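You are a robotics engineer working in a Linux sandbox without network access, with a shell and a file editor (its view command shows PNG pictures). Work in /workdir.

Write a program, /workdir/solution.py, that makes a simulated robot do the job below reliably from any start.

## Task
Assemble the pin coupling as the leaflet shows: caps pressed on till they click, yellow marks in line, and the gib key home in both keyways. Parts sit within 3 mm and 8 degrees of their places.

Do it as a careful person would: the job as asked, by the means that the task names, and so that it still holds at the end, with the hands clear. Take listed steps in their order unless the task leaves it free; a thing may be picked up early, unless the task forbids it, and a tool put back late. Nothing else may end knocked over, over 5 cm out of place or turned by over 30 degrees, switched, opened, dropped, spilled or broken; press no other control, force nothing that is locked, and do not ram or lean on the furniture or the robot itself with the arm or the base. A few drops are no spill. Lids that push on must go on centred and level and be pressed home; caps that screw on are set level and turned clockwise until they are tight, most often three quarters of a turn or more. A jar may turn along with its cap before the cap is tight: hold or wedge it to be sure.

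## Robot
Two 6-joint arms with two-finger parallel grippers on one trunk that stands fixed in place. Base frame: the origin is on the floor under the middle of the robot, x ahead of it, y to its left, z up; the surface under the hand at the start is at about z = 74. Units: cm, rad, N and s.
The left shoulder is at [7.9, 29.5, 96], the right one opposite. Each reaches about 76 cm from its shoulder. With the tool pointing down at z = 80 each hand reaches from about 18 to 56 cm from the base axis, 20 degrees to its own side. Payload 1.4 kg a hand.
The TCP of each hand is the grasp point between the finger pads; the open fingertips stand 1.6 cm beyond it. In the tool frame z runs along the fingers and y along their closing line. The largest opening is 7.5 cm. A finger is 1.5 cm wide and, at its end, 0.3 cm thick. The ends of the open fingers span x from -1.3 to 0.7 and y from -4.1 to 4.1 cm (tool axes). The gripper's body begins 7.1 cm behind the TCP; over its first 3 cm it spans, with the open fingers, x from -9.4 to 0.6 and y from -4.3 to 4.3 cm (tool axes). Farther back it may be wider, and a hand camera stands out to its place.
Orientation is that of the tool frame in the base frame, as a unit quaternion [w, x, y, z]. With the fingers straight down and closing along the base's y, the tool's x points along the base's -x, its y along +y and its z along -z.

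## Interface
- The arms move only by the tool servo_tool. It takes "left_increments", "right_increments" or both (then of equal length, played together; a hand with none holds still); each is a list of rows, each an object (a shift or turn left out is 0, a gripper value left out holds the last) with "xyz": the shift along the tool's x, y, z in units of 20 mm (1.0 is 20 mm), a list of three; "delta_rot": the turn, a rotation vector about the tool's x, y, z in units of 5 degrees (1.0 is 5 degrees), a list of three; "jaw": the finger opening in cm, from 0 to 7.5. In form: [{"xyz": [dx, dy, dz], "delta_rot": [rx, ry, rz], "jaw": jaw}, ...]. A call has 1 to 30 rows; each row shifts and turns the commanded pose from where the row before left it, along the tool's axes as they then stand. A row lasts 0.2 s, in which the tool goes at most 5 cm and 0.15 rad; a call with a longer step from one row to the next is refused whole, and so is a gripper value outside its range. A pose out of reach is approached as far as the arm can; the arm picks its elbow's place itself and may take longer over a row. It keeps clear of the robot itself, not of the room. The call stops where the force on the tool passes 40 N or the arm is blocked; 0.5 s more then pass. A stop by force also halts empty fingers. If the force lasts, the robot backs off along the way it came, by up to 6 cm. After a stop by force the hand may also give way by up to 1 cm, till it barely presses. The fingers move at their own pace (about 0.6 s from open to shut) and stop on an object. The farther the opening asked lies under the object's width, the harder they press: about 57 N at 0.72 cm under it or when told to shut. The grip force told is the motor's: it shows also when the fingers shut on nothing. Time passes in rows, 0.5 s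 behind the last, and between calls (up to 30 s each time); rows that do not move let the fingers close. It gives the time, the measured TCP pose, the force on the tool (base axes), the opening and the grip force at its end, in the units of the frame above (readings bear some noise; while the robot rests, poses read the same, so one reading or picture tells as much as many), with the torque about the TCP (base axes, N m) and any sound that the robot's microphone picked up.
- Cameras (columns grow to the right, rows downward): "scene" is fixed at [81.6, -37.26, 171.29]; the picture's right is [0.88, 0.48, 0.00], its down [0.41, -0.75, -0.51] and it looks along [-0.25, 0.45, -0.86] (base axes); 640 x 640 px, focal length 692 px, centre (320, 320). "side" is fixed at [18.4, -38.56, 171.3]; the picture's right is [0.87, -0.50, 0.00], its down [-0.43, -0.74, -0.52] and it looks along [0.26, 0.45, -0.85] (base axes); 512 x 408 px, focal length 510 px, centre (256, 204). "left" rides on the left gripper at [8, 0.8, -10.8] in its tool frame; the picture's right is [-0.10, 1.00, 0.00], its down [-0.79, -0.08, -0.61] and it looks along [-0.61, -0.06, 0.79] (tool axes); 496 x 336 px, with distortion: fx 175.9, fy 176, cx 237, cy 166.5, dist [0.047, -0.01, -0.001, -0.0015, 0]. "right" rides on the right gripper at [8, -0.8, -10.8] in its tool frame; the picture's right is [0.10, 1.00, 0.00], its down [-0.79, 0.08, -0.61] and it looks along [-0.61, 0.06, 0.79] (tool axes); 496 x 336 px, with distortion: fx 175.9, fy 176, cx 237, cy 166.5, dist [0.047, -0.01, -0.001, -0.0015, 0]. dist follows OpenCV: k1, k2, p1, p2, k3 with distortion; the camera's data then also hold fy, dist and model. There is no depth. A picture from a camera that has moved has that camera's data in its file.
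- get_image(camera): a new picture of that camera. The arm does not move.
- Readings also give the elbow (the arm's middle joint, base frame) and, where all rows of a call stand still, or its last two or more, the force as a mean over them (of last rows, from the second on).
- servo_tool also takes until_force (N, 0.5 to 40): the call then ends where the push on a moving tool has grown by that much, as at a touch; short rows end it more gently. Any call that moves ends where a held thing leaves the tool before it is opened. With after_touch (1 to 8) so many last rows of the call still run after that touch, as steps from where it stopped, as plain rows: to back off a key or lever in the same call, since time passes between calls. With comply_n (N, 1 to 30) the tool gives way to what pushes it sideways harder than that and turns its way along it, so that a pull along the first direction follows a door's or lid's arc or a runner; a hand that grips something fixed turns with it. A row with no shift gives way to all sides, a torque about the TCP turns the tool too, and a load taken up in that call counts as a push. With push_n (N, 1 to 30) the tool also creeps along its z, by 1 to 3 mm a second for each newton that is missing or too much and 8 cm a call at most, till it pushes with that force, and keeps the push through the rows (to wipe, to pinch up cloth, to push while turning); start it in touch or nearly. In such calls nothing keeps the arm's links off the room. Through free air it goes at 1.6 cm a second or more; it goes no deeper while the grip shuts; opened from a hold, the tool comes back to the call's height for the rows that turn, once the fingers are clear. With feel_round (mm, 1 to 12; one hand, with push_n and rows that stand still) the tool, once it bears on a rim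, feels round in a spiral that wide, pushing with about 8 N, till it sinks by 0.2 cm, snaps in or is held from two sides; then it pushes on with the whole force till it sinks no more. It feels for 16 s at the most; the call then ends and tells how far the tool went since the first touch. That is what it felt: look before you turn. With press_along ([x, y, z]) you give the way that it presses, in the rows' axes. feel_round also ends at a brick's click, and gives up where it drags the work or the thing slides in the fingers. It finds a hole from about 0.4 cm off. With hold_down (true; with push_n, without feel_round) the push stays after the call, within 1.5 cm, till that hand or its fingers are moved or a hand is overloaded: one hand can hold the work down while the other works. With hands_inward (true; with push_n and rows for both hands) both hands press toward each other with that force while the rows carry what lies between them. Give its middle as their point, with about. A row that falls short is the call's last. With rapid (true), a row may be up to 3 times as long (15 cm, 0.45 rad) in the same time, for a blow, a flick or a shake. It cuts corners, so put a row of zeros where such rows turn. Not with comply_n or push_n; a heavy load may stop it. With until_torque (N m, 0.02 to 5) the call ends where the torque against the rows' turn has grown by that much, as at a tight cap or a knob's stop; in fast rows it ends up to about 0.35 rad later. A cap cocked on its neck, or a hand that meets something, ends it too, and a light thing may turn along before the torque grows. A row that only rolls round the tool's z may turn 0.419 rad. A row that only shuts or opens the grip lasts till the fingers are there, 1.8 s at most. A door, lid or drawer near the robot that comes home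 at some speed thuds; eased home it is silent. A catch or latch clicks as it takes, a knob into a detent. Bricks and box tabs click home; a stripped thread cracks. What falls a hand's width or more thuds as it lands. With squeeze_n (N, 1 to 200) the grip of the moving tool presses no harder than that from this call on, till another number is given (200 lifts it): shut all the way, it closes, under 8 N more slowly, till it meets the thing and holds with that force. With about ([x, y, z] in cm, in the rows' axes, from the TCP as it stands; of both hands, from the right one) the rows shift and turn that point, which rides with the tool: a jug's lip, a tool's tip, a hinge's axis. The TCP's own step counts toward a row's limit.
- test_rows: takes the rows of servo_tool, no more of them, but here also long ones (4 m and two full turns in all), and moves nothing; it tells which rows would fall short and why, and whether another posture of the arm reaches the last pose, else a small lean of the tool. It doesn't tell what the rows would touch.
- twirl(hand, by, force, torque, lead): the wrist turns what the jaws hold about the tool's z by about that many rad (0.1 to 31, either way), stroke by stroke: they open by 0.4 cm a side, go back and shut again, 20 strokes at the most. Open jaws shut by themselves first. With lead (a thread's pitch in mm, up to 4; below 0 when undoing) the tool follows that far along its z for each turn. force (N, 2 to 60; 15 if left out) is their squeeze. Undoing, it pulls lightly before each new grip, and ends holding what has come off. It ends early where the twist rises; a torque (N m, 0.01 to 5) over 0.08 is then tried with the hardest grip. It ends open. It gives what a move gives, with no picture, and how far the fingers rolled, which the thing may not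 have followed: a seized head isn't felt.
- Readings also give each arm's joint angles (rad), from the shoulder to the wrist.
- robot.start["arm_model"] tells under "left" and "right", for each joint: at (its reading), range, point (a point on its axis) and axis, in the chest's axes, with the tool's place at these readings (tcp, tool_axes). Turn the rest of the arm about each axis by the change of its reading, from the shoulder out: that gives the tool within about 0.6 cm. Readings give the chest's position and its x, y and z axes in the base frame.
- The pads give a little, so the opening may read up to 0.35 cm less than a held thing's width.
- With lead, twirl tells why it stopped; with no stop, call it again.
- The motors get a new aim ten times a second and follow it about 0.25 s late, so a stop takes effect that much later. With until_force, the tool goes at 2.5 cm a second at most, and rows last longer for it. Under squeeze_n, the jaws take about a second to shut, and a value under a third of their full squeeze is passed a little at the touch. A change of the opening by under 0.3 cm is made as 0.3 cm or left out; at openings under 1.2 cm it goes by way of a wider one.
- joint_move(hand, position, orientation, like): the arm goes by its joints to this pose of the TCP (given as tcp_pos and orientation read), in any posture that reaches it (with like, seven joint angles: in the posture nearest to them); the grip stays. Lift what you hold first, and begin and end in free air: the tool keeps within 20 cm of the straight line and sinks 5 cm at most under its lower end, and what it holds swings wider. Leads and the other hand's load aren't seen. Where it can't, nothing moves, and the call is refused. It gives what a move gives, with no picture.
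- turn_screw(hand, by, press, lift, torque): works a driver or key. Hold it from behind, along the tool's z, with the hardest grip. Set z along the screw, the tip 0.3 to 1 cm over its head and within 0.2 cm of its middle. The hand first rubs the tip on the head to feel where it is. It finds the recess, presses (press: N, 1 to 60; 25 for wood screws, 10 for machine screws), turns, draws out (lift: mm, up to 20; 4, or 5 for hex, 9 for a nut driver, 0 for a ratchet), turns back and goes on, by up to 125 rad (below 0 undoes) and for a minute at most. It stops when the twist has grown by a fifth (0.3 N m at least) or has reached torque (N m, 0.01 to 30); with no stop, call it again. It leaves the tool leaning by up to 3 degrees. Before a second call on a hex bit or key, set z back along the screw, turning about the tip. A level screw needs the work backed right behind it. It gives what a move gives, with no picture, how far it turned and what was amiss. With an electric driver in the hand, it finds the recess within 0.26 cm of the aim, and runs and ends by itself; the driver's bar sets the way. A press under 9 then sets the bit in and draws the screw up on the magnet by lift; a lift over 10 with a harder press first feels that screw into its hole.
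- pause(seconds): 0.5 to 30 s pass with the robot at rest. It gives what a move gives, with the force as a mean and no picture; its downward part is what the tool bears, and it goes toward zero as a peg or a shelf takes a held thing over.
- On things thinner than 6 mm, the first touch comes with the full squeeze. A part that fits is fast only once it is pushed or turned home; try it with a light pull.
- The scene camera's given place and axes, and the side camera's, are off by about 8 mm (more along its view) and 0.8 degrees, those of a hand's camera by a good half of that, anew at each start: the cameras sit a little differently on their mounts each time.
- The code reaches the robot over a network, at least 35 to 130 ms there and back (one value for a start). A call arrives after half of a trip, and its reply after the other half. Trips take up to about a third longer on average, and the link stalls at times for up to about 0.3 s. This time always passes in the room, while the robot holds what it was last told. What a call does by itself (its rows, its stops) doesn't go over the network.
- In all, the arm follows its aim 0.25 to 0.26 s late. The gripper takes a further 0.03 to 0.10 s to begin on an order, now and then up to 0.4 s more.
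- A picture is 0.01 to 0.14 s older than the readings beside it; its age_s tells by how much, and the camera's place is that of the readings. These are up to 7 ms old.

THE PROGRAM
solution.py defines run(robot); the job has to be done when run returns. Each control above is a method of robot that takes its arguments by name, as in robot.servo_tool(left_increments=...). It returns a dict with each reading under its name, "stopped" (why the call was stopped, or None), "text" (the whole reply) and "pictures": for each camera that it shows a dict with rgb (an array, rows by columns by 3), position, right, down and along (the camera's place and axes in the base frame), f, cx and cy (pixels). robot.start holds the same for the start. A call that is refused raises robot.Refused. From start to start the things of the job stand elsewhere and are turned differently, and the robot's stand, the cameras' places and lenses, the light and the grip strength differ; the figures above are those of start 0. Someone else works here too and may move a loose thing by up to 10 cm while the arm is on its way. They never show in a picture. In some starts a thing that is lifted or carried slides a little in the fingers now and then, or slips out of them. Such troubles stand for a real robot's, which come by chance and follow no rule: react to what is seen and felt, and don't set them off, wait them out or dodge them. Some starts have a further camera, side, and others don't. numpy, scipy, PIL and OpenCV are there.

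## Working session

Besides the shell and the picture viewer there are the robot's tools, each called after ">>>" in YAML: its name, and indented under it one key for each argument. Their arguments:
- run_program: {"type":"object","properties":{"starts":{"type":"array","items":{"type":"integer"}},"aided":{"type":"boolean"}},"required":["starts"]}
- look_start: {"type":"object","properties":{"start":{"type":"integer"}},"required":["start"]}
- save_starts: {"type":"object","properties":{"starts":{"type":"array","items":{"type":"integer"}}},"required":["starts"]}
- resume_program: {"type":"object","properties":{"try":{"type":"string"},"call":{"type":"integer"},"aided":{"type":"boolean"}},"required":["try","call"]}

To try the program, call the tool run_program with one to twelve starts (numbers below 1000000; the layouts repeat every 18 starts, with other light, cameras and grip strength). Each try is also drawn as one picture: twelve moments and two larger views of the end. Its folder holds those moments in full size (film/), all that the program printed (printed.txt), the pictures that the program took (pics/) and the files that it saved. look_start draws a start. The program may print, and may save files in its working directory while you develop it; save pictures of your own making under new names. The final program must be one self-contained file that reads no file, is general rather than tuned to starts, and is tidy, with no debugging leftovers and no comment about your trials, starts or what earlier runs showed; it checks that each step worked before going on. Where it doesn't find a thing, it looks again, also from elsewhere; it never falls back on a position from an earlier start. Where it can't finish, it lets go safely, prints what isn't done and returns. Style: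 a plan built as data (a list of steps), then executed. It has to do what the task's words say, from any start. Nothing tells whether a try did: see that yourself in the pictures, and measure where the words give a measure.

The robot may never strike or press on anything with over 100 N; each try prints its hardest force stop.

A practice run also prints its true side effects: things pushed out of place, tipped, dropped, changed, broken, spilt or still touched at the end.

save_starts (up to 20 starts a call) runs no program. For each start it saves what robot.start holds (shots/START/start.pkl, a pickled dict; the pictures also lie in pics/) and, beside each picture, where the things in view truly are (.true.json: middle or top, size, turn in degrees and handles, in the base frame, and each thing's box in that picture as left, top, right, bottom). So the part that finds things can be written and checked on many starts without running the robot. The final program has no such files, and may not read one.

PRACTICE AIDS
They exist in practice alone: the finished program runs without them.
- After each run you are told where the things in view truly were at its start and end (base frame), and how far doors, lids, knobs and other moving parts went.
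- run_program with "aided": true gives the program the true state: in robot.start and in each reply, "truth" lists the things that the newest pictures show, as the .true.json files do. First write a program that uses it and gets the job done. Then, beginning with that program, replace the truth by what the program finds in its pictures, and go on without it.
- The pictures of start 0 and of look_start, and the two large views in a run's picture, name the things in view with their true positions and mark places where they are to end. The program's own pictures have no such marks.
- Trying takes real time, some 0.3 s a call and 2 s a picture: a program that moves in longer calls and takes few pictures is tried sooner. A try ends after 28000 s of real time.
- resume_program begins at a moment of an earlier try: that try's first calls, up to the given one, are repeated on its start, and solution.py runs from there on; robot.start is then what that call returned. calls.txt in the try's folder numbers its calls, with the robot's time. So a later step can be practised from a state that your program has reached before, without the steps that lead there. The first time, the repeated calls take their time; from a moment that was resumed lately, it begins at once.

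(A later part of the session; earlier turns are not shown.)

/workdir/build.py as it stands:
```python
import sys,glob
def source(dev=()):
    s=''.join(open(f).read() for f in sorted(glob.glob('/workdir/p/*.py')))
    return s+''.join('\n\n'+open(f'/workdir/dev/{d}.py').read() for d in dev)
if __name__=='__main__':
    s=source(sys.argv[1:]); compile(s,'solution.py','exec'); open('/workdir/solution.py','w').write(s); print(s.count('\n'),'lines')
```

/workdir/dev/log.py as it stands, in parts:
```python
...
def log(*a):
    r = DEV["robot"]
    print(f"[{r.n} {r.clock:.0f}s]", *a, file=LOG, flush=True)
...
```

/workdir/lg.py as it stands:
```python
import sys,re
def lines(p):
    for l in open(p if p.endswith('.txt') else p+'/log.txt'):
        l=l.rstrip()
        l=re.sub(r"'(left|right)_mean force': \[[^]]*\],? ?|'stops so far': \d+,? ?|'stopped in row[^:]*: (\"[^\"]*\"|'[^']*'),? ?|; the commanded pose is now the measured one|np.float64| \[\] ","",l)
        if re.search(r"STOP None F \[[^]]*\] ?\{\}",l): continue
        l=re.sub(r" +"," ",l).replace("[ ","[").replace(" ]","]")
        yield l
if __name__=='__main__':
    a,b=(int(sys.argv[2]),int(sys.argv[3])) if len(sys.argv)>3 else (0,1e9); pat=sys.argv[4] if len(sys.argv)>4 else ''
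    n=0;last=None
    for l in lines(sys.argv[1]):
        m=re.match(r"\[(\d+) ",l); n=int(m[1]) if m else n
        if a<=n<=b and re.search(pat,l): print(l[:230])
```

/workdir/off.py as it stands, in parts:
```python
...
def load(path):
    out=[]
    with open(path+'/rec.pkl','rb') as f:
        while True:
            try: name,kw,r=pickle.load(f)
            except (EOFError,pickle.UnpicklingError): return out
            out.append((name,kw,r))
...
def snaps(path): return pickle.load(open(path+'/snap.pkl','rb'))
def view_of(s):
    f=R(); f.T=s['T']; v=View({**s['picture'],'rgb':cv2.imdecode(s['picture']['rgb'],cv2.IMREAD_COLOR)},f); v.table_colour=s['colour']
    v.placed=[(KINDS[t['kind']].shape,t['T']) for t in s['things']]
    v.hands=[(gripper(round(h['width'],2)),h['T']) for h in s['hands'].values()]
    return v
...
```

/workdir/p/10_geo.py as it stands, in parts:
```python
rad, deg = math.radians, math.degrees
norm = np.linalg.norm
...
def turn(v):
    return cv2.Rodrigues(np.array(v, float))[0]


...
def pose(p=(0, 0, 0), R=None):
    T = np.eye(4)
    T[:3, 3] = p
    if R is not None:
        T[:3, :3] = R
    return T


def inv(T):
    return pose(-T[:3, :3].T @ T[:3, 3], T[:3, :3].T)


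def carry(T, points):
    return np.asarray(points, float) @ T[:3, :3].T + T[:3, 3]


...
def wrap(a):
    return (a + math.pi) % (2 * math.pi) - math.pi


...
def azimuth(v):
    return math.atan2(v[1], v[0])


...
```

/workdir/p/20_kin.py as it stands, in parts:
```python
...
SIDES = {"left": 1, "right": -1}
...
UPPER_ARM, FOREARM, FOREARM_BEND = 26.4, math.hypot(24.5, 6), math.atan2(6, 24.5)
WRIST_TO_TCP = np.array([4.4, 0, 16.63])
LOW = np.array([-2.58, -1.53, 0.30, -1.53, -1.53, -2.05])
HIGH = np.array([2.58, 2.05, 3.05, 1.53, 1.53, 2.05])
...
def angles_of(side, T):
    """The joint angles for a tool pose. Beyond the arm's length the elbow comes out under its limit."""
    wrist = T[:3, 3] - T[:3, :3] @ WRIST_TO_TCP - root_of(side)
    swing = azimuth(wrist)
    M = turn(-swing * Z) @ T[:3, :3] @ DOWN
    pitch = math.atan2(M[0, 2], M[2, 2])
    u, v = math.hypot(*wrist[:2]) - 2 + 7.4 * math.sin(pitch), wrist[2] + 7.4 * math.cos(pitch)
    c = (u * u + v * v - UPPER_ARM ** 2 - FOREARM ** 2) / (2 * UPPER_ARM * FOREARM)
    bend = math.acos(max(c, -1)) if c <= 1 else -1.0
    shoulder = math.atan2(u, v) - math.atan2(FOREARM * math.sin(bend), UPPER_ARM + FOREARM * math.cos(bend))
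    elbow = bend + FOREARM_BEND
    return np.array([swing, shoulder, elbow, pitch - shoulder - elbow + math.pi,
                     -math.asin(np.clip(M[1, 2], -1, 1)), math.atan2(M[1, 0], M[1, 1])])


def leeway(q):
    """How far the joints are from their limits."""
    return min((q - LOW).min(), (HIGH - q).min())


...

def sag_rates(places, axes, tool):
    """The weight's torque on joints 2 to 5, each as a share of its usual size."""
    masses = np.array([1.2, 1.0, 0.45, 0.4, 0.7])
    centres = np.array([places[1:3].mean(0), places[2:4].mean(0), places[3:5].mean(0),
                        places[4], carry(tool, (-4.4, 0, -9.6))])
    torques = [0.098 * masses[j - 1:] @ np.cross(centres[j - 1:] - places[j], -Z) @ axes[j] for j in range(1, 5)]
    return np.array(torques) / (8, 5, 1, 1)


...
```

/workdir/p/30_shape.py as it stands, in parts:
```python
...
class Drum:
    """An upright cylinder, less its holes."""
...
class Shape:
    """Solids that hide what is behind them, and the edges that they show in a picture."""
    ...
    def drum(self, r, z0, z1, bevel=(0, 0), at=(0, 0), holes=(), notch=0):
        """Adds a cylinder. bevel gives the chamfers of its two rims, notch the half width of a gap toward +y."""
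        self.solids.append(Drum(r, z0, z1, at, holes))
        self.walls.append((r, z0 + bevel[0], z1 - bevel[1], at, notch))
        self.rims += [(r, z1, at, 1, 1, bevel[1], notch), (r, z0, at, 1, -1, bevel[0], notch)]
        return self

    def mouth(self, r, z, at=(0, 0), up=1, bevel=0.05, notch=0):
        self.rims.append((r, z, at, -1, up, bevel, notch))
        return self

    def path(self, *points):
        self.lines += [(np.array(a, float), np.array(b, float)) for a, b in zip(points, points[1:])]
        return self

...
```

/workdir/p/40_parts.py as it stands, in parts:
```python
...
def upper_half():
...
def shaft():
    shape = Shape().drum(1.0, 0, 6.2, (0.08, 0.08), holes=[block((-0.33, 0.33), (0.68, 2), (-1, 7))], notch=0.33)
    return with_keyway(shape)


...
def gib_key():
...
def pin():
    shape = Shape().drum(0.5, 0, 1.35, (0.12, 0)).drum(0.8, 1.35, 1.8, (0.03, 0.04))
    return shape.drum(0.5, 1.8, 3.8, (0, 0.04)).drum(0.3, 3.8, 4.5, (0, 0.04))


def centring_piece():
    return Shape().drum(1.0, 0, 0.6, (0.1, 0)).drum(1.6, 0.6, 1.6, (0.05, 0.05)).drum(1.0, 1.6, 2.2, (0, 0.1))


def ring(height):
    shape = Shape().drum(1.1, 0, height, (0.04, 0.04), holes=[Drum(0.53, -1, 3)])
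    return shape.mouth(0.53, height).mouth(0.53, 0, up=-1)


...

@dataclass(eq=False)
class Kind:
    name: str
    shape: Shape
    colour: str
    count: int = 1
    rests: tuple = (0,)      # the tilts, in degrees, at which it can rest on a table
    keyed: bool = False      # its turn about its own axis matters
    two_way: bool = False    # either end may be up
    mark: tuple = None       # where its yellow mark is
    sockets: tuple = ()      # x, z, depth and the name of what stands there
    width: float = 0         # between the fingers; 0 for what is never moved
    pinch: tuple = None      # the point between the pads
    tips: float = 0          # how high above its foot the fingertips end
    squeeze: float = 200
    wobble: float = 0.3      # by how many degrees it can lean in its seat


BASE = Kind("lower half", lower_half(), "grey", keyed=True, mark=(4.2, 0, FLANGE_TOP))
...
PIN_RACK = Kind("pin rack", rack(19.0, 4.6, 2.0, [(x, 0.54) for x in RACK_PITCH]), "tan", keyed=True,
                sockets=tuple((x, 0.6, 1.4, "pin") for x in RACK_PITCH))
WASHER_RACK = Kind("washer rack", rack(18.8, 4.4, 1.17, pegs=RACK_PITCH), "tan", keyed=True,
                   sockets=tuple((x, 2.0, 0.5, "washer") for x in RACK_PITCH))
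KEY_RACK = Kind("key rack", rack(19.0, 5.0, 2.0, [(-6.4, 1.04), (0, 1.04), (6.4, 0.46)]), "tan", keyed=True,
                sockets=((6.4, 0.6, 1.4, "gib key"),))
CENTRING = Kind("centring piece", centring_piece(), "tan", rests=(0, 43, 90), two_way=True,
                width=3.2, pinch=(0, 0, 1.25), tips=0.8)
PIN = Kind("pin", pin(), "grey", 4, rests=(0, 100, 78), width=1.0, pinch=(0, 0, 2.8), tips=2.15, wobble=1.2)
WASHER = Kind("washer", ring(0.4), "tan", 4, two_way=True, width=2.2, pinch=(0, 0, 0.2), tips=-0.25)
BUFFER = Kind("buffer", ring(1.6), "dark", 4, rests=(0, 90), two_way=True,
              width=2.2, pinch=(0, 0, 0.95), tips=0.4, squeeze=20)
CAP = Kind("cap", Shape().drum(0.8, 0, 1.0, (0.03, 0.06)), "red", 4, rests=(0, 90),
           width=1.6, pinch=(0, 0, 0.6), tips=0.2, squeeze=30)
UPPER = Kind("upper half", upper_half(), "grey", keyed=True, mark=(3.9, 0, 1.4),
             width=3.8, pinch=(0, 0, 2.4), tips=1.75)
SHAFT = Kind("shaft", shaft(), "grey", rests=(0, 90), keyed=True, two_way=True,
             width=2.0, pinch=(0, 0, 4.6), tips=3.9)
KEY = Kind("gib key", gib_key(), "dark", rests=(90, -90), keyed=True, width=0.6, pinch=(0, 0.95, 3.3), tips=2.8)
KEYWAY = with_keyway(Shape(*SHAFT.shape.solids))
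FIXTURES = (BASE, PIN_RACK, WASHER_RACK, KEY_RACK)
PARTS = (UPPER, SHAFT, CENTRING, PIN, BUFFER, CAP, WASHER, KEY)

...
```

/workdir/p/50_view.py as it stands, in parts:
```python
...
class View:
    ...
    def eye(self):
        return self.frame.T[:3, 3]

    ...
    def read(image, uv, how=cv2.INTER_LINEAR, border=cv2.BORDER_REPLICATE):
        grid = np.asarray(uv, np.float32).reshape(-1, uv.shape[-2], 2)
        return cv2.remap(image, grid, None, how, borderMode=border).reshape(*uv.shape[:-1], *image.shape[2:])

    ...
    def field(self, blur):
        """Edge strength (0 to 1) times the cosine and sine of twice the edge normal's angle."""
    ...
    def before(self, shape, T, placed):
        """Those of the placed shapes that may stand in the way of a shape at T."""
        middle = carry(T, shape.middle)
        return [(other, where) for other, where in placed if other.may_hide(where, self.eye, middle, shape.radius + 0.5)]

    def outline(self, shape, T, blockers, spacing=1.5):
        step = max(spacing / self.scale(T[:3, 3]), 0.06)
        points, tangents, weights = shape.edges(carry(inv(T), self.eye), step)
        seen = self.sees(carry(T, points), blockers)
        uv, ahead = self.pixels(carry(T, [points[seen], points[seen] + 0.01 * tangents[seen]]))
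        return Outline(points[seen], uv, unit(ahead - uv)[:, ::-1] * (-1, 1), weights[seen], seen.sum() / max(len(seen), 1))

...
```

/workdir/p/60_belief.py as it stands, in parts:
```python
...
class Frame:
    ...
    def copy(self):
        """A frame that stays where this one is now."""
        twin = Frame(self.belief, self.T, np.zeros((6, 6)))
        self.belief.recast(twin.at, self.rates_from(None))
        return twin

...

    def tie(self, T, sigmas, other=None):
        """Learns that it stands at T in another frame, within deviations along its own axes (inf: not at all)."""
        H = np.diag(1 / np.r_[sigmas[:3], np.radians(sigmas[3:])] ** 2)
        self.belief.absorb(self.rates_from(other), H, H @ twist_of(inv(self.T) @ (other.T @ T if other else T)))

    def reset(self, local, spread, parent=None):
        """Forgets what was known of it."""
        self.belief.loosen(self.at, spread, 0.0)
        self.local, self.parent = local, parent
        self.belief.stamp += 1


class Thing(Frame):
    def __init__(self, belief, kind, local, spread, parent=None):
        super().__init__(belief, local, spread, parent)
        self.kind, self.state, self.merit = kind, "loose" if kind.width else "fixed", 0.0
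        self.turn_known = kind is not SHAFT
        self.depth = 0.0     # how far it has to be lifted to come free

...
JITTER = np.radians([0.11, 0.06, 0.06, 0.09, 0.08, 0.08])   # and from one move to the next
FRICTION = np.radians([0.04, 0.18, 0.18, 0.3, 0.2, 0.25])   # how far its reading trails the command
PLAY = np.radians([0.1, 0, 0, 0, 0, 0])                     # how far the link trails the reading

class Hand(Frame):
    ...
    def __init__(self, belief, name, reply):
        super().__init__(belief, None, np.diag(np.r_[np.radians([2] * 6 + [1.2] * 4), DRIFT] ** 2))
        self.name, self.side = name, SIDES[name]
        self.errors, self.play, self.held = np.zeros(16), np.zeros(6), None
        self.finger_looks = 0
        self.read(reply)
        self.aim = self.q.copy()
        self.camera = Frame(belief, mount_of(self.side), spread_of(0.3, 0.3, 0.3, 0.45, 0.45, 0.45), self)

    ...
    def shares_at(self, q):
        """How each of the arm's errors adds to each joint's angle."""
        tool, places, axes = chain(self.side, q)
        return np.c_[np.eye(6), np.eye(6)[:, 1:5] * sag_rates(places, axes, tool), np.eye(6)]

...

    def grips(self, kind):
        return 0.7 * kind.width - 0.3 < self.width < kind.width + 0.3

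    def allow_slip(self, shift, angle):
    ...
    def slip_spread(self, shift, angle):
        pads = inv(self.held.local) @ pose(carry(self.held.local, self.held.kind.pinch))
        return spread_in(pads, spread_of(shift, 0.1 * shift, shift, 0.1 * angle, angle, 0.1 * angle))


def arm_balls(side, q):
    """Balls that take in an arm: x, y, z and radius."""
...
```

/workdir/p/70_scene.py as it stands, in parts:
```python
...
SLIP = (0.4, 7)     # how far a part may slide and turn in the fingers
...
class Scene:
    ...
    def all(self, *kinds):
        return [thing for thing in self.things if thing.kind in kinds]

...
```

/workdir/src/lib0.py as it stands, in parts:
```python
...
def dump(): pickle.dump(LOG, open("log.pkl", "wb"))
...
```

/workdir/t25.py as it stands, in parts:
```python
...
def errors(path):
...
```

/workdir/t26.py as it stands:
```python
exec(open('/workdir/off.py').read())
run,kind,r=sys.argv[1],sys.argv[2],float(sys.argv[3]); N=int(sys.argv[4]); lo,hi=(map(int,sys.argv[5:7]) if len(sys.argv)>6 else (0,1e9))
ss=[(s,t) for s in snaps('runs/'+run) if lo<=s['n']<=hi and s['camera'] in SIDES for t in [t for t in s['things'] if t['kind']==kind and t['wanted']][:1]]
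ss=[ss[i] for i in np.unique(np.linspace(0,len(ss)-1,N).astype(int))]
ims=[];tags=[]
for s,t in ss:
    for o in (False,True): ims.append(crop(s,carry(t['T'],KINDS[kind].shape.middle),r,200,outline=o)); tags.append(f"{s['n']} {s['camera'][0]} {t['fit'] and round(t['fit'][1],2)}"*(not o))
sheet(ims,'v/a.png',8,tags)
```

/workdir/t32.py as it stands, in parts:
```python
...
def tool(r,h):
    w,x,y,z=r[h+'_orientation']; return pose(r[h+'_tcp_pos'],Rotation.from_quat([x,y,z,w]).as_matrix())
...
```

```bash
cd /workdir; for x in "13 574 591" "36 370 386" "51 609 618" "16 800 808"; do set -- $x; echo "== $1"; python3 lg.py runs/010_start$1 $2 $3 | grep -v SEARCHED | cut -c1-190 |head -12; done;  python3 t26.py 010_start17 washer 3.5 8 366 377
```

```text
== 13
[574 547s] picked w 1.94 F 16.0 grip err mm/deg [2.13 0.01 2.58 -0. -0.31 -0.43]
[574 547s] PUT buffer [49.57 -2.87 80.1] 2.3
[576 554s] watch from [7.8 26.64 9.03] tilt 15 head 31
[578 554s] obs off [-2.23 3.62 31.08] lean 1.0 sig [0.74 0.25 0.58] low:0.71/2 pin:0.57/1 buf:0.40/3 | low:0.59/1 pin:0.36/0
[580 556s] SLIP buffer
[581 556s] SLIP buffer
[581 556s] obs off [-2.77 0.19 36.42] lean 0.3 sig [0.85 0.53 0.76] low:0.75/1 pin:0.51/0 buf:0.46/5 | low:0.59/0 pin:0.35/0 buf:0.36/5
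[583 557s] SLIP buffer
[584 557s] SLIP buffer
[584 557s] obs off [5.49 4.55 20.43] lean 2.1 sig [4.45 0.59 4.21] low:0.74/1 pin:0.48/0 buf:0.56/7 | low:0.60/1 pin:0.42/1
[587 558s] SLIP buffer
[587 558s] obs off [-6.32 -3.64 32.68] lean 1.4 sig [0.8 0.59 0.67] low:0.73/0 pin:0.47/0 buf:0.60/0 | low:0.60/0 pin:0.30/0 buf:0.47/8
== 36
[370 377s] picked w 2.06 F 56.8 grip err mm/deg [0.61 -0.07 0.07 -0.01 0.6 -0.01]
[370 377s] PUT washer [53.93 6.25 79.79] 2.7
[371 380s] watch from [0.51 -28.06 7.72] tilt 16 head -45
[373 380s] obs off [0.32 -0.12 39.11] lean 0.7 sig [0.89 0.24 0.74] low:0.74/2 pin:0.38/2 was:0.79/0 | low:0.72/2
[376 382s] obs off [0.04 1.19 34.5] lean 0.2 sig [0.82 0.21 0.7] low:0.75/4 pin:0.38/1 was:0.79/0 | low:0.72/2
[379 383s] obs off [1.41 0.41 34.63] lean 0.3 sig [0.8 0.2 0.7] low:0.73/5 pin:0.41/1 was:0.80/0 | low:0.72/2
[382 384s] obs off [0.47 0.15 30.76] lean 0.4 sig [0.76 0.18 0.69] low:0.75/0 pin:0.39/0 was:0.80/0 | low:0.72/2
[385 385s] SLIP washer
[385 385s] obs off [3.37 -3.04 37.15] lean 6.9 sig [0.99 0.48 1.39] low:0.75/1 pin:0.41/1 was:0.80/1 | low:0.72/2 was:0.41/3
[385 385s] TROUBLE out of reach
[385 385s] TROUBLE no place for the washer
[385 385s] FAILED washer 2 no place for the washer
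== 51
[611 649s] picked w 3.74 F 51.2 grip err mm/deg [0.6 0.01 0.46 0.15 0.13 0.15]
[611 649s] PUT upper half [50.81 -3.04 80.15] 2.4
[612 654s] watch from [5.06 28.79 7.13] tilt 15 head -2
[614 654s] SLIP upper half
[614 654s] obs off [-11.76 4.33 29.05] lean 0.9 yaw 0.6 sig [0.23 0.46 0.21] low:0.78/14 upp:0.72/0 | low:0.70/0 upp:0.61/2
[616 656s] SLIP upper half
[617 656s] SLIP upper half
[617 656s] obs off [-5.78 6.97 29.93] lean 2.3 yaw 0.5 sig [0.33 1.14 0.31] upp:0.72/2 | low:0.70/0 upp:0.55/20
[617 656s] TROUBLE out of reach
[617 656s] PUT upper half [28. 0. 74.] 0.0
== 16
[804 782s] picked w 1.5 F 29.9 grip err mm/deg [0.26 -0.03 0.8 0.01 -0.68 -0.06]
[804 782s] PUT cap [43.87 1.24 81.7] 0.7
[805 787s] watch from [13.77 29.07 8.38] tilt 14 head 45
[807 787s] SLIP cap
[807 787s] obs off [-3.4 -1.02 17.92] lean 10.2 sig [1.96 0.47 1.27] low:0.75/3 pin:0.47/1 cap:0.68/1 | low:0.77/2 cap:0.71/3
[807 787s] TROUBLE out of reach
[807 787s] PUT cap [28. 0. 74.] 0.0
```

View /workdir/v/a.png

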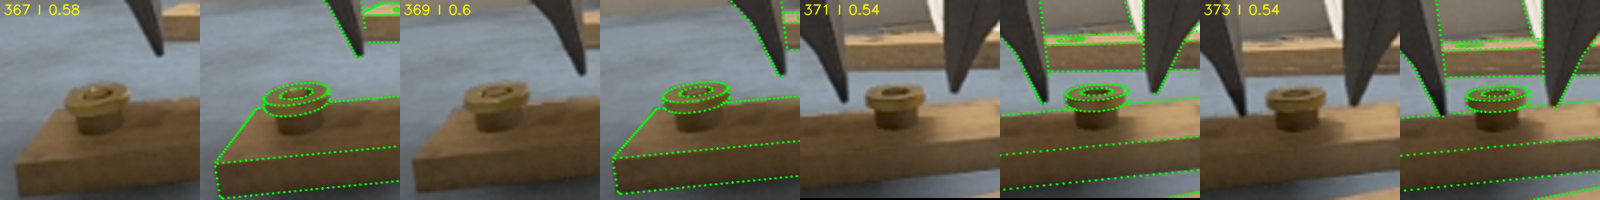

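```bash
cd /workdir; cat > t37.py <<'EOF'
exec(open('/workdir/t25.py').read().split("if __name__")[0])
import glob,re
for p in sorted(glob.glob('runs/010_*/snap.pkl')):
    p=p[:-9]
    try: E=errors(p)
    except Exception as e: print(p,'-'); continue
    slips=[int(m[1]) for m in re.finditer(r"\[(\d+) \S+\s+SLIP",open(p+'/log.txt').read())]
    prev=None; real=[]; out=[]
    for s,t,x,e,d,M in E:
        name=[n for n,h in s['hands'].items() if h['held']==t['id']][0]
        if s['camera']!=name: continue
        T=M@s['hands'][name]['T']; c=carry(inv(T),x['centre'])
        if prev and prev[0]==t['id'] and s['n']-prev[1]<12 and (norm(c-prev[2])>.3 or abs(x['tilt']-prev[3])>3):
            out.append(f"{s['n']} {t['kind'][:4]} d{(10*T[:3,:3]@(c-prev[2])).round().astype(int).tolist()} t{prev[3]}>{x['tilt']} r{d:.0f}")
        prev=t['id'],s['n'],c,x['tilt']
    print(p[-2:],'alarms',len(slips),'|',' | '.join(out[:9]))
EOF
python3 t37.py
```

```text
13 alarms 17 | 128 pin d[-2, -2, 1] t0>1 r5 | 487 buff d[0, 1, 0] t6>11 r5 | 506 buff d[0, 0, 0] t9>4 r5 | 547 buff d[3, -3, 0] t0>3 r25 | 577 buff d[1, -3, 2] t0>1 r5 | 760 uppe d[1, 3, 0] t2>1 r5
16 alarms 43 | 362 wash d[-1, 0, 0] t0>4 r5 | 416 buff d[0, -1, 1] t1>5 r5 | 419 buff d[0, 1, 0] t5>1 r5 | 422 buff d[0, 0, -1] t1>6 r4 | 428 buff d[0, 1, 0] t6>1 r4 | 466 buff d[0, 0, 1] t6>10 r4 | 469 buff d[1, 0, 2] t10>33 r4 | 473 buff d[0, 0, -2] t33>11 r20 | 477 buff d[0, -1, -1] t13>2 r20
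17 alarms 16 | 226 pin d[1, 0, 0] t2>6 r3 | 255 pin d[-1, 0, -1] t2>6 r5 | 457 buff d[0, 0, -1] t1>6 r5 | 466 buff d[0, 0, 0] t7>2 r4 | 506 buff d[0, 0, 1] t5>0 r4 | 509 buff d[0, 0, 0] t0>5 r4 | 584 buff d[0, 1, 1] t5>0 r5 | 794 uppe d[-2, 0, 0] t0>6 r2 | 798 uppe d[0, 1, 0] t6>2 r4
t2 alarms 0 | 
36 alarms 13 | 82 cent d[-1, 0, -1] t6>1 r1 | 109 cent d[1, 0, -3] t2>5 r26 | 424 buff d[-1, 1, 1] t7>1 r4 | 450 buff d[-1, -1, 0] t0>4 r6 | 462 buff d[0, 1, 0] t7>14 r5 | 471 buff d[1, 0, 1] t10>5 r5 | 474 buff d[-3, -2, 4] t5>53 r4 | 511 uppe d[-2, -2, -4] t1>1 r4 | 514 uppe d[2, 1, 3] t1>1 r4
39 alarms 8 | 49 cent d[-1, -3, -1] t1>2 r27
41 alarms 12 | 263 buff d[-1, -1, 0] t2>6 r5 | 494 gib  d[-1, -6, 3] t0>0 r3
43 alarms 0 | 
47 alarms 0 | 
50 alarms 21 | 513 buff d[-1, 0, 0] t7>14 r5 | 516 buff d[-1, 0, 0] t14>10 r5 | 519 buff d[-1, 0, 2] t10>5 r5 | 576 buff d[-1, 0, 0] t4>13 r5 | 579 buff d[1, -1, -1] t13>30 r5 | 582 buff d[-1, 0, 0] t30>24 r5 | 588 buff d[0, 0, 1] t24>18 r5 | 591 buff d[-3, -2, 2] t18>12 r5 | 595 buff d[1, 1, 0] t12>17 r5
51 alarms 18 | 330 buff d[0, 1, 0] t5>1 r4 | 365 buff d[0, 0, -1] t6>0 r5 | 391 buff d[-2, 0, 0] t0>6 r6 | 613 uppe d[-4, 1, -3] t1>1 r5 | 616 uppe d[-11, -7, -11] t1>1 r6 | 621 uppe d[18, 1, 12] t1>1 r23 | 642 uppe d[-3, -1, 1] t3>2 r5
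t9 alarms 20 | 636 buff d[-1, 0, 1] t6>1 r4 | 737 uppe d[-2, 1, 2] t1>2 r5 | 752 uppe d[-2, 0, -3] t1>1 r5 | 755 uppe d[2, 1, 2] t1>0 r5 | 845 gib  d[4, 2, 5] t2>1 r24
```

```bash
cd /workdir; cp -r p v/p_old; python3 - <<'EOF'
import re
def sub(f,a,b,n=1):
    s=open(f).read(); assert s.count(a)>=1,(f,a); open(f,'w').write(s.replace(a,b) if n==0 else s.replace(a,b,n))
f='p/20_kin.py'
sub(f,'''    """The joint angles for a tool pose. Beyond the arm's length the elbow comes out under its limit."""''','''    """The joint angles for a tool pose. Beyond the arm's length the elbow comes out bent backward."""''')
sub(f,"    bend = math.acos(max(c, -1)) if c <= 1 else -1.0\n    shoulder = math.atan2(u, v) - math.atan2(FOREARM * math.sin(bend), UPPER_ARM + FOREARM * math.cos(bend))",
"    bend = math.acos(max(c, -1)) if c <= 1 else -math.acosh(c)\n    shoulder = math.atan2(u, v) - math.atan2(FOREARM * math.sin(bend), UPPER_ARM + FOREARM * math.cos(bend))")
sub(f,'''    """How far the joints are from their limits."""
    return min((q - LOW).min(), (HIGH - q).min())''','''    """How far the joints are from their limits; the elbow counts by the turn of the hand that it could make up for."""
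    bend = q[2] - FOREARM_BEND
    return min((q - LOW).min(), (HIGH - q).min(), 0.27 * bend * abs(bend))''')
sub(f,"LOW = np.array([-2.58, -1.53, 0.30,","LOW = np.array([-2.58, -1.53, -3.0,")
sub(f,'''def sag_rates(places, axes, tool):
    """The weight's torque on joints 2 to 5, each as a share of its usual size."""
    masses = np.array([1.2, 1.0, 0.45, 0.4, 0.7])
    centres = np.array([places[1:3].mean(0), places[2:4].mean(0), places[3:5].mean(0),
                        places[4], carry(tool, (-4.4, 0, -9.6))])''','''def sag_rates(places, axes, tool, load):
    """The torque of the arm's weight and its load on joints 2 to 5, each as a share of its usual size."""
    masses = np.array([1.2, 1.0, 0.45, 0.4, 0.7, load])
    centres = np.array([places[1:3].mean(0), places[2:4].mean(0), places[3:5].mean(0),
                        places[4], carry(tool, (-4.4, 0, -9.6)), tool[:3, 3]])''')
f='p/40_parts.py'
sub(f,'''def ring(height):
    shape = Shape().drum(1.1, 0, height, (0.04, 0.04), holes=[Drum(0.53, -1, 3)])
    return shape.mouth(0.53, height).mouth(0.53, 0, up=-1)
''','''def ring(height, bore, bevel):
    shape = Shape().drum(1.1, 0, height, (bevel, bevel), holes=[Drum(bore, -1, 3)])
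    return shape.mouth(bore, height).mouth(bore, 0, up=-1)


def cap():
    return Shape().drum(0.79, 0, 1.1, (0.05, 0.1)).mouth(0.33, 0, up=-1)
''')
sub(f,'''@dataclass(eq=False)
class Kind:''','''@dataclass(eq=False)
class Hold:
    """A way to have a part between the pads."""
    width: float
    pinch: tuple             # the point between the pads
    rise: float              # how high that is over the fingertips
    headings: tuple = (0,)   # of the fingers, in degrees, when the part stands
    lying: bool = True       # it also serves when the part doesn't
    cost: float = 0.0


@dataclass(eq=False)
class Kind:''')
sub(f,'''    width: float = 0         # between the fingers; 0 for what is never moved
    pinch: tuple = None      # the point between the pads
    tips: float = 0          # how high above its foot the fingertips end
    squeeze: float = 200
''','''    holds: tuple = ()
    squeeze: float = 200
    mass: float = 0.0
''')
s=open(f).read(); a=s.index('CENTRING = Kind'); b=s.index('KEYWAY = ')
s=s[:a]+'''CENTRING = Kind("centring piece", centring_piece(), "tan", rests=(0, 43, 90), two_way=True,
                holds=(Hold(3.2, (0, 0, 1.33), 0.38),))
PIN = Kind("pin", pin(), "grey", 4, rests=(0, 98.5, 78), holds=(Hold(1.0, (0, 0, 2.8), 0.65),), wobble=1.2)
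WASHER = Kind("washer", ring(0.4, 0.53, 0.04), "tan", 4, two_way=True,
              holds=(Hold(2.2, (0, 0, 0.2), 0.45), Hold(2.2, (0, 0, 0.3), 0.16, cost=2.0)))
BUFFER = Kind("buffer", ring(1.6, 0.51, 0.14), "dark", 4, rests=(0, 90), two_way=True,
              holds=(Hold(2.2, (0, 0, 0.9), 0.55),), squeeze=40)
CAP = Kind("cap", cap(), "red", 4, rests=(0, 90, 180), holds=(Hold(1.6, (0, 0, 0.65), 0.42),), squeeze=35)
UPPER = Kind("upper half", upper_half(), "grey", keyed=True, mark=(3.9, 0, 1.4), mass=0.6,
             holds=(Hold(3.8, (0, 0, 2.4), 0.65, tuple(range(0, 360, 15))),))
SHAFT = Kind("shaft", shaft(), "grey", rests=(0, 90), keyed=True, two_way=True, mass=0.15,
             holds=(Hold(2.0, (0, 0, 4.6), 0.7, tuple(a for a in range(0, 360, 15) if 20 < a % 180 < 160)),))
KEY = Kind("gib key", gib_key(), "dark", rests=(90, -90), keyed=True,
           holds=(Hold(0.6, (0, 0.95, 3.3), 0.5, (90, 270), False), Hold(0.6, (0, 0.4, 3.3), 0.55, (90, 270), False),
                  Hold(1.4, (0, 0.4, 3.2), 0.4, (), cost=0.5)))
'''+s[b:]
s=s.replace("FIXTURES = (BASE, PIN_RACK, WASHER_RACK, KEY_RACK)","RACKS = (PIN_RACK, WASHER_RACK, KEY_RACK)\nFIXTURES = (BASE, *RACKS)")
open(f,'w').write(s)

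f='p/60_belief.py'
s=open(f).read(); a=s.index('    def tie('); b=s.index('    def reset(')
s=s[:a]+s[b:]
s=s.replace('"loose" if kind.width else "fixed"','"loose" if kind.holds else "fixed"')
s=s.replace('''FRICTION = np.radians([0.04, 0.18, 0.18, 0.3, 0.2, 0.25])   # how far its reading trails the command
PLAY = np.radians([0.1, 0, 0, 0, 0, 0])                     # how far the link trails the reading''','''PLAY = np.radians([0.11, 0, 0, 0, 0, 0])                    # how far its link trails its reading''')
s=s.replace("self.errors, self.play, self.held = np.zeros(16), np.zeros(6), None\n        self.finger_looks = 0\n        self.read(reply)\n        self.aim = self.q.copy()\n","self.errors, self.play, self.finger_looks = np.zeros(16), np.zeros(6), 0\n        self.held, self.hold = None, None\n        self.read(reply)\n")
s=s.replace("        return np.c_[np.eye(6), np.eye(6)[:, 1:5] * sag_rates(places, axes, tool), np.eye(6)]","        rates = sag_rates(places, axes, tool, self.held.kind.mass if self.held else 0.0)\n        return np.c_[np.eye(6), np.eye(6)[:, 1:5] * rates, np.eye(6)]")
s=s.replace('''    def grips(self, kind):
        return 0.7 * kind.width - 0.3 < self.width < kind.width + 0.3
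''','''    def grips(self, hold):
        return 0.7 * hold.width - 0.2 < self.width < hold.width + 0.3

    def balls(self, q=None):
        """The balls round the arm at true joint angles, and round where its readings then put it."""
        q = self.true_q if q is None else q
        return np.array([arm_balls(self.side, q), arm_balls(self.side, q - self.shares @ self.errors)])
''')
s=s.replace("pose(carry(self.held.local, self.held.kind.pinch))","pose(carry(self.held.local, self.hold.pinch))")
open(f,'w').write(s)
EOF
grep -n "kind.width\|\.width\b\|\.tips\|\.pinch" p/7*.py p/8*.py | grep -v "hand.width\|other.width" | cut -c1-150
```

```text
p/70_scene.py:96:        return [thing for thing in self.things if thing.kind.width and norm(thing.middle - point) < reach]
p/72_search.py:86:            for ground in self.scene.grounds(view, uv, height) if kind.width else [TABLE]:
p/76_grips.py:61:    return kind.shape.distance(carry(inv(grip), hand_points(kind.width + 0.2))).min() > 0.02
p/76_grips.py:68:    grips = [inv(pinching(kind.pinch, rad(heading), tilt, kind.pinch[2] - kind.tips)) for heading in headings for tilt in TILTS]
p/76_grips.py:78:        point = carry(P @ V, kind.pinch)
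p/76_grips.py:96:    return max(depth, 2 * kind.shape.middle[2] - kind.tips) + 1.2
p/76_grips.py:128:                opening = self.kind.width + 2 * margin
p/88_work.py:15:    return pose(carry(grip, kind.pinch) * (1, 0, 1) - R @ kind.pinch, R)
p/88_work.py:43:        motion.travel(hand, hover_of(hand, stance.tool(thing.T), height), jaw=max(stance.opening, kind.width + 2))
```

```bash
cd /workdir; sed -i 's/if thing.kind.width and norm/if thing.kind.holds and norm/' p/70_scene.py; sed -i 's/height) if kind.width else/height) if kind.holds else/' p/72_search.py
cat > t38.py <<'EOF'
"keyway scores against the truth"
exec(open('/workdir/off.py').read())
import glob,os
if not os.path.exists('v/shafts.pkl'):
    out=[]
    for p in sorted(glob.glob('runs/0*/snap.pkl')):
        for s in snaps(p[:-9]):
            tr=[x for x in s['truth'] or [] if x['name']=='keywayed shaft' and x['tilt']<5]
            for t in s['things']:
                if t['kind']=='shaft' and t['fit'] and tr and s['camera'] in SIDES and norm(t['T'][:3,3]-s['T'][:3,3])<36 and norm(carry(t['T'],(0,0,3.1))-tr[0]['centre'])<3:
                    b=[x for x in s['things'] if x['kind']=='lower half'][0]['T']
                    out.append((p[5:-9],s,t,tr[0]['yaw']+deg(azimuth(-b[:3,0]))))
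    pickle.dump(out,open('v/shafts.pkl','wb'))
PLAIN=Shape().drum(1.0,0,6.2,(0.08,0.08))
def turn_scores(view,T,blockers):
    plain=view.outline(PLAIN,T,blockers,0.7); scores=[]
    top=plain.points[:,2]>6.1
    if top.sum()<8: return np.zeros(90)
    def each(line):
        (x,y),f=line.normals.T,view.read(view.field(0),line.uv)
        return f[:,0]*(x*x-y*y)+f[:,1]*2*x*y
    rim=each(plain)
    for a in np.radians(np.arange(0,360,4)):
        line=view.outline(KEYWAY,T@pose(R=turn(a*Z)),blockers,0.8); s=0
        if len(line.uv):
            own=((cdist(line.uv,plain.uv)>1.5)|(abs(line.normals@plain.normals.T)<.8)).all(1)
            s=(each(line)-K0)@(own*np.where(line.points[:,2]>6.19,1,KL))*.8
        gap=top&(plain.points[:,:2]@(-math.sin(a),math.cos(a))>.86*np.hypot(*plain.points[:,:2].T)/.9)
        scores.append(s+KG*(rim[top].mean()-rim[gap]).sum()*.7)
    return np.array(scores)
K0,KL,KG=map(float,sys.argv[1:4]); res=[]
for p,s,t,yaw in pickle.load(open('v/shafts.pkl','rb')):
    v=view_of(s); T=t['fit'][0]; bl=v.before(SHAFT.shape,T,[x for x in v.placed+v.hands if not np.allclose(x[1],t['T'])])
    sc=turn_scores(v,T,bl); i=sc.argmax(); e=deg(wrap(azimuth(T[:3,1])+rad(4*i)-rad(yaw)))
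    far=abs(wrap(np.radians(4*(np.arange(90)-i))))>rad(25)
    face=deg(wrap(rad(yaw)-azimuth(v.eye-T[:3,3])))
    res.append((p,s['n'],t['state'],round(norm(carry(T,(0,0,6))-v.eye)),round(face),round(e),round(sc[i],1),round(sc[i]-sc[far].max(),1)))
for lo,hi in((0,22),(22,40)):
    r=[x for x in res if lo<=x[3]<hi]; ok=[x for x in r if abs(x[5])<12]; print(lo,len(r),'ok',len(ok),'err',np.std([x[5] for x in ok]).round(1),'margins ok',np.percentile([x[7] for x in ok],[10,50]),'bad',sorted([x[7] for x in r if abs(x[5])>=12])[-6:])
if len(sys.argv)>4:
    for x in res:
        if x[3]<22: print(*x,end=' | ')
EOF
time python3 t38.py .25 .3 1 v | sed 's/010_start//g;s/np.float64//g'
```

```text
0 75 ok 55 err 4.0 margins ok [1.4 4.9] bad [(2.6), (3.2), (3.8), (4.6), (4.7), (9.1)]
22 34 ok 4 err 4.4 margins ok [1.99 5.25] bad [(1.7), (2.6), (3.1), (3.3), (3.7), (4.2)]
008_start9 28 loose 18 -135 2 7.9 9.5 | 13 789 loose 15 65 -5 10.9 4.9 | 13 791 loose 16 138 -8 0.8 1.4 | 13 793 loose 15 139 -5 1.0 1.7 | 13 795 loose 14 139 147 7.9 2.3 | 13 797 loose 14 139 151 7.5 2.6 | 13 799 loose 14 139 -172 7.7 0.3 | 13 804 held 14 138 -173 7.7 0.7 | 16 905 loose 16 156 -121 8.8 2.2 | 16 907 loose 16 -66 2 16.6 4.3 | 16 909 loose 15 -69 3 17.7 4.2 | 16 911 loose 14 -69 0 16.6 1.4 | 16 913 loose 14 -71 0 20.7 1.4 | 16 915 loose 14 -70 0 20.7 2.1 | 16 920 held 14 -70 4 20.0 0.8 | 16 925 held 14 -71 4 18.1 6.4 | 16 928 held 14 -71 5 16.6 4.4 | 16 931 held 14 -71 5 16.7 3.7 | 16 934 held 14 -72 6 16.1 2.0 | 16 937 held 14 -72 2 16.2 0.8 | 16 940 held 14 -71 6 16.3 2.0 | 16 943 held 14 -72 3 16.8 1.4 | 16 946 held 14 -72 7 9.4 0.6 | 16 951 loose 16 -72 7 8.9 2.6 | 17 143 loose 20 -120 -39 0.0 0.0 | 17 145 loose 20 -121 -39 0.0 0.0 | 17 384 loose 18 2 1 9.2 10.6 | 17 394 loose 21 -148 1 5.3 7.7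 | 17 432 loose 17 -133 61 5.0 0.8 | 17 434 loose 17 -133 57 5.5 0.6 | 17 674 loose 8 -91 1 14.4 12.4 | 17 676 loose 8 -93 1 17.1 12.3 | 17 858 loose 16 162 -90 0.8 1.5 | 39 273 loose 15 -59 134 8.4 1.7 | 39 275 loose 16 -90 53 15.4 4.7 | 39 277 loose 15 -89 53 18.6 9.1 | 39 279 loose 15 -88 65 18.0 3.2 | 39 281 loose 15 -90 53 20.1 3.8 | 47 141 loose 15 -127 3 4.4 5.8 | 47 143 loose 16 -157 86 3.4 0.3 | 47 145 loose 15 -160 87 4.3 4.6 | 47 149 loose 13 -163 8 2.2 1.1 | 50 902 loose 17 39 -3 18.5 2.9 | 50 904 loose 16 18 0 26.8 12.3 | 50 906 loose 15 20 0 29.1 14.1 | 50 908 loose 14 21 0 30.0 12.4 | 50 910 loose 14 21 0 28.3 10.4 | 50 912 loose 14 22 0 30.1 12.3 | 50 917 held 14 21 4 29.0 8.8 | 50 920 held 14 22 3 26.0 11.3 | 50 922 held 14 21 0 28.4 15.1 | 50 924 held 14 21 0 25.3 13.9 | 50 928 loose 15 20 0 30.8 20.5 | 50 953 loose 18 -61 40 0.0 0.0 | 50 967 loose 19 34 0 18.2 14.5 | 50 977 loose 20 -111 -4 4.0 2.5 | 51 201 loose 21 77 -8 5.5 2.3 | 51 229 loose 21 38 4 6.8 1.7 | 51 257 loose 21 77 -107 4.4 0.3 | 51 281 loose 21 39 1 8.0 1.5 | 51 741 loose 21 78 -11 4.6 1.5 | 51 765 loose 21 40 -38 7.3 1.3 | 9 770 loose 16 180 -1 -0.1 1.7 | 9 772 loose 15 -37 3 23.2 11.1 | 9 774 loose 15 -58 -2 16.2 6.2 | 9 776 loose 13 -56 -6 21.4 6.9 | 9 778 loose 13 -56 -6 22.7 8.3 | 9 782 held 13 -55 -2 22.6 10.5 | 9 785 held 13 -56 -3 21.5 6.9 | 9 788 held 13 -56 -1 20.6 7.9 | 9 791 held 13 -56 -2 20.9 8.9 | 9 794 held 13 -56 -2 14.7 7.6 | 9 799 loose 15 -55 2 10.9 4.2 | 9 806 seated 20 0 2 4.7 0.7 | 9 816 seated 20 -65 6 7.5 4.1 | 
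real	0m10.362s
user	0m9.977s
sys	0m0.499s
```

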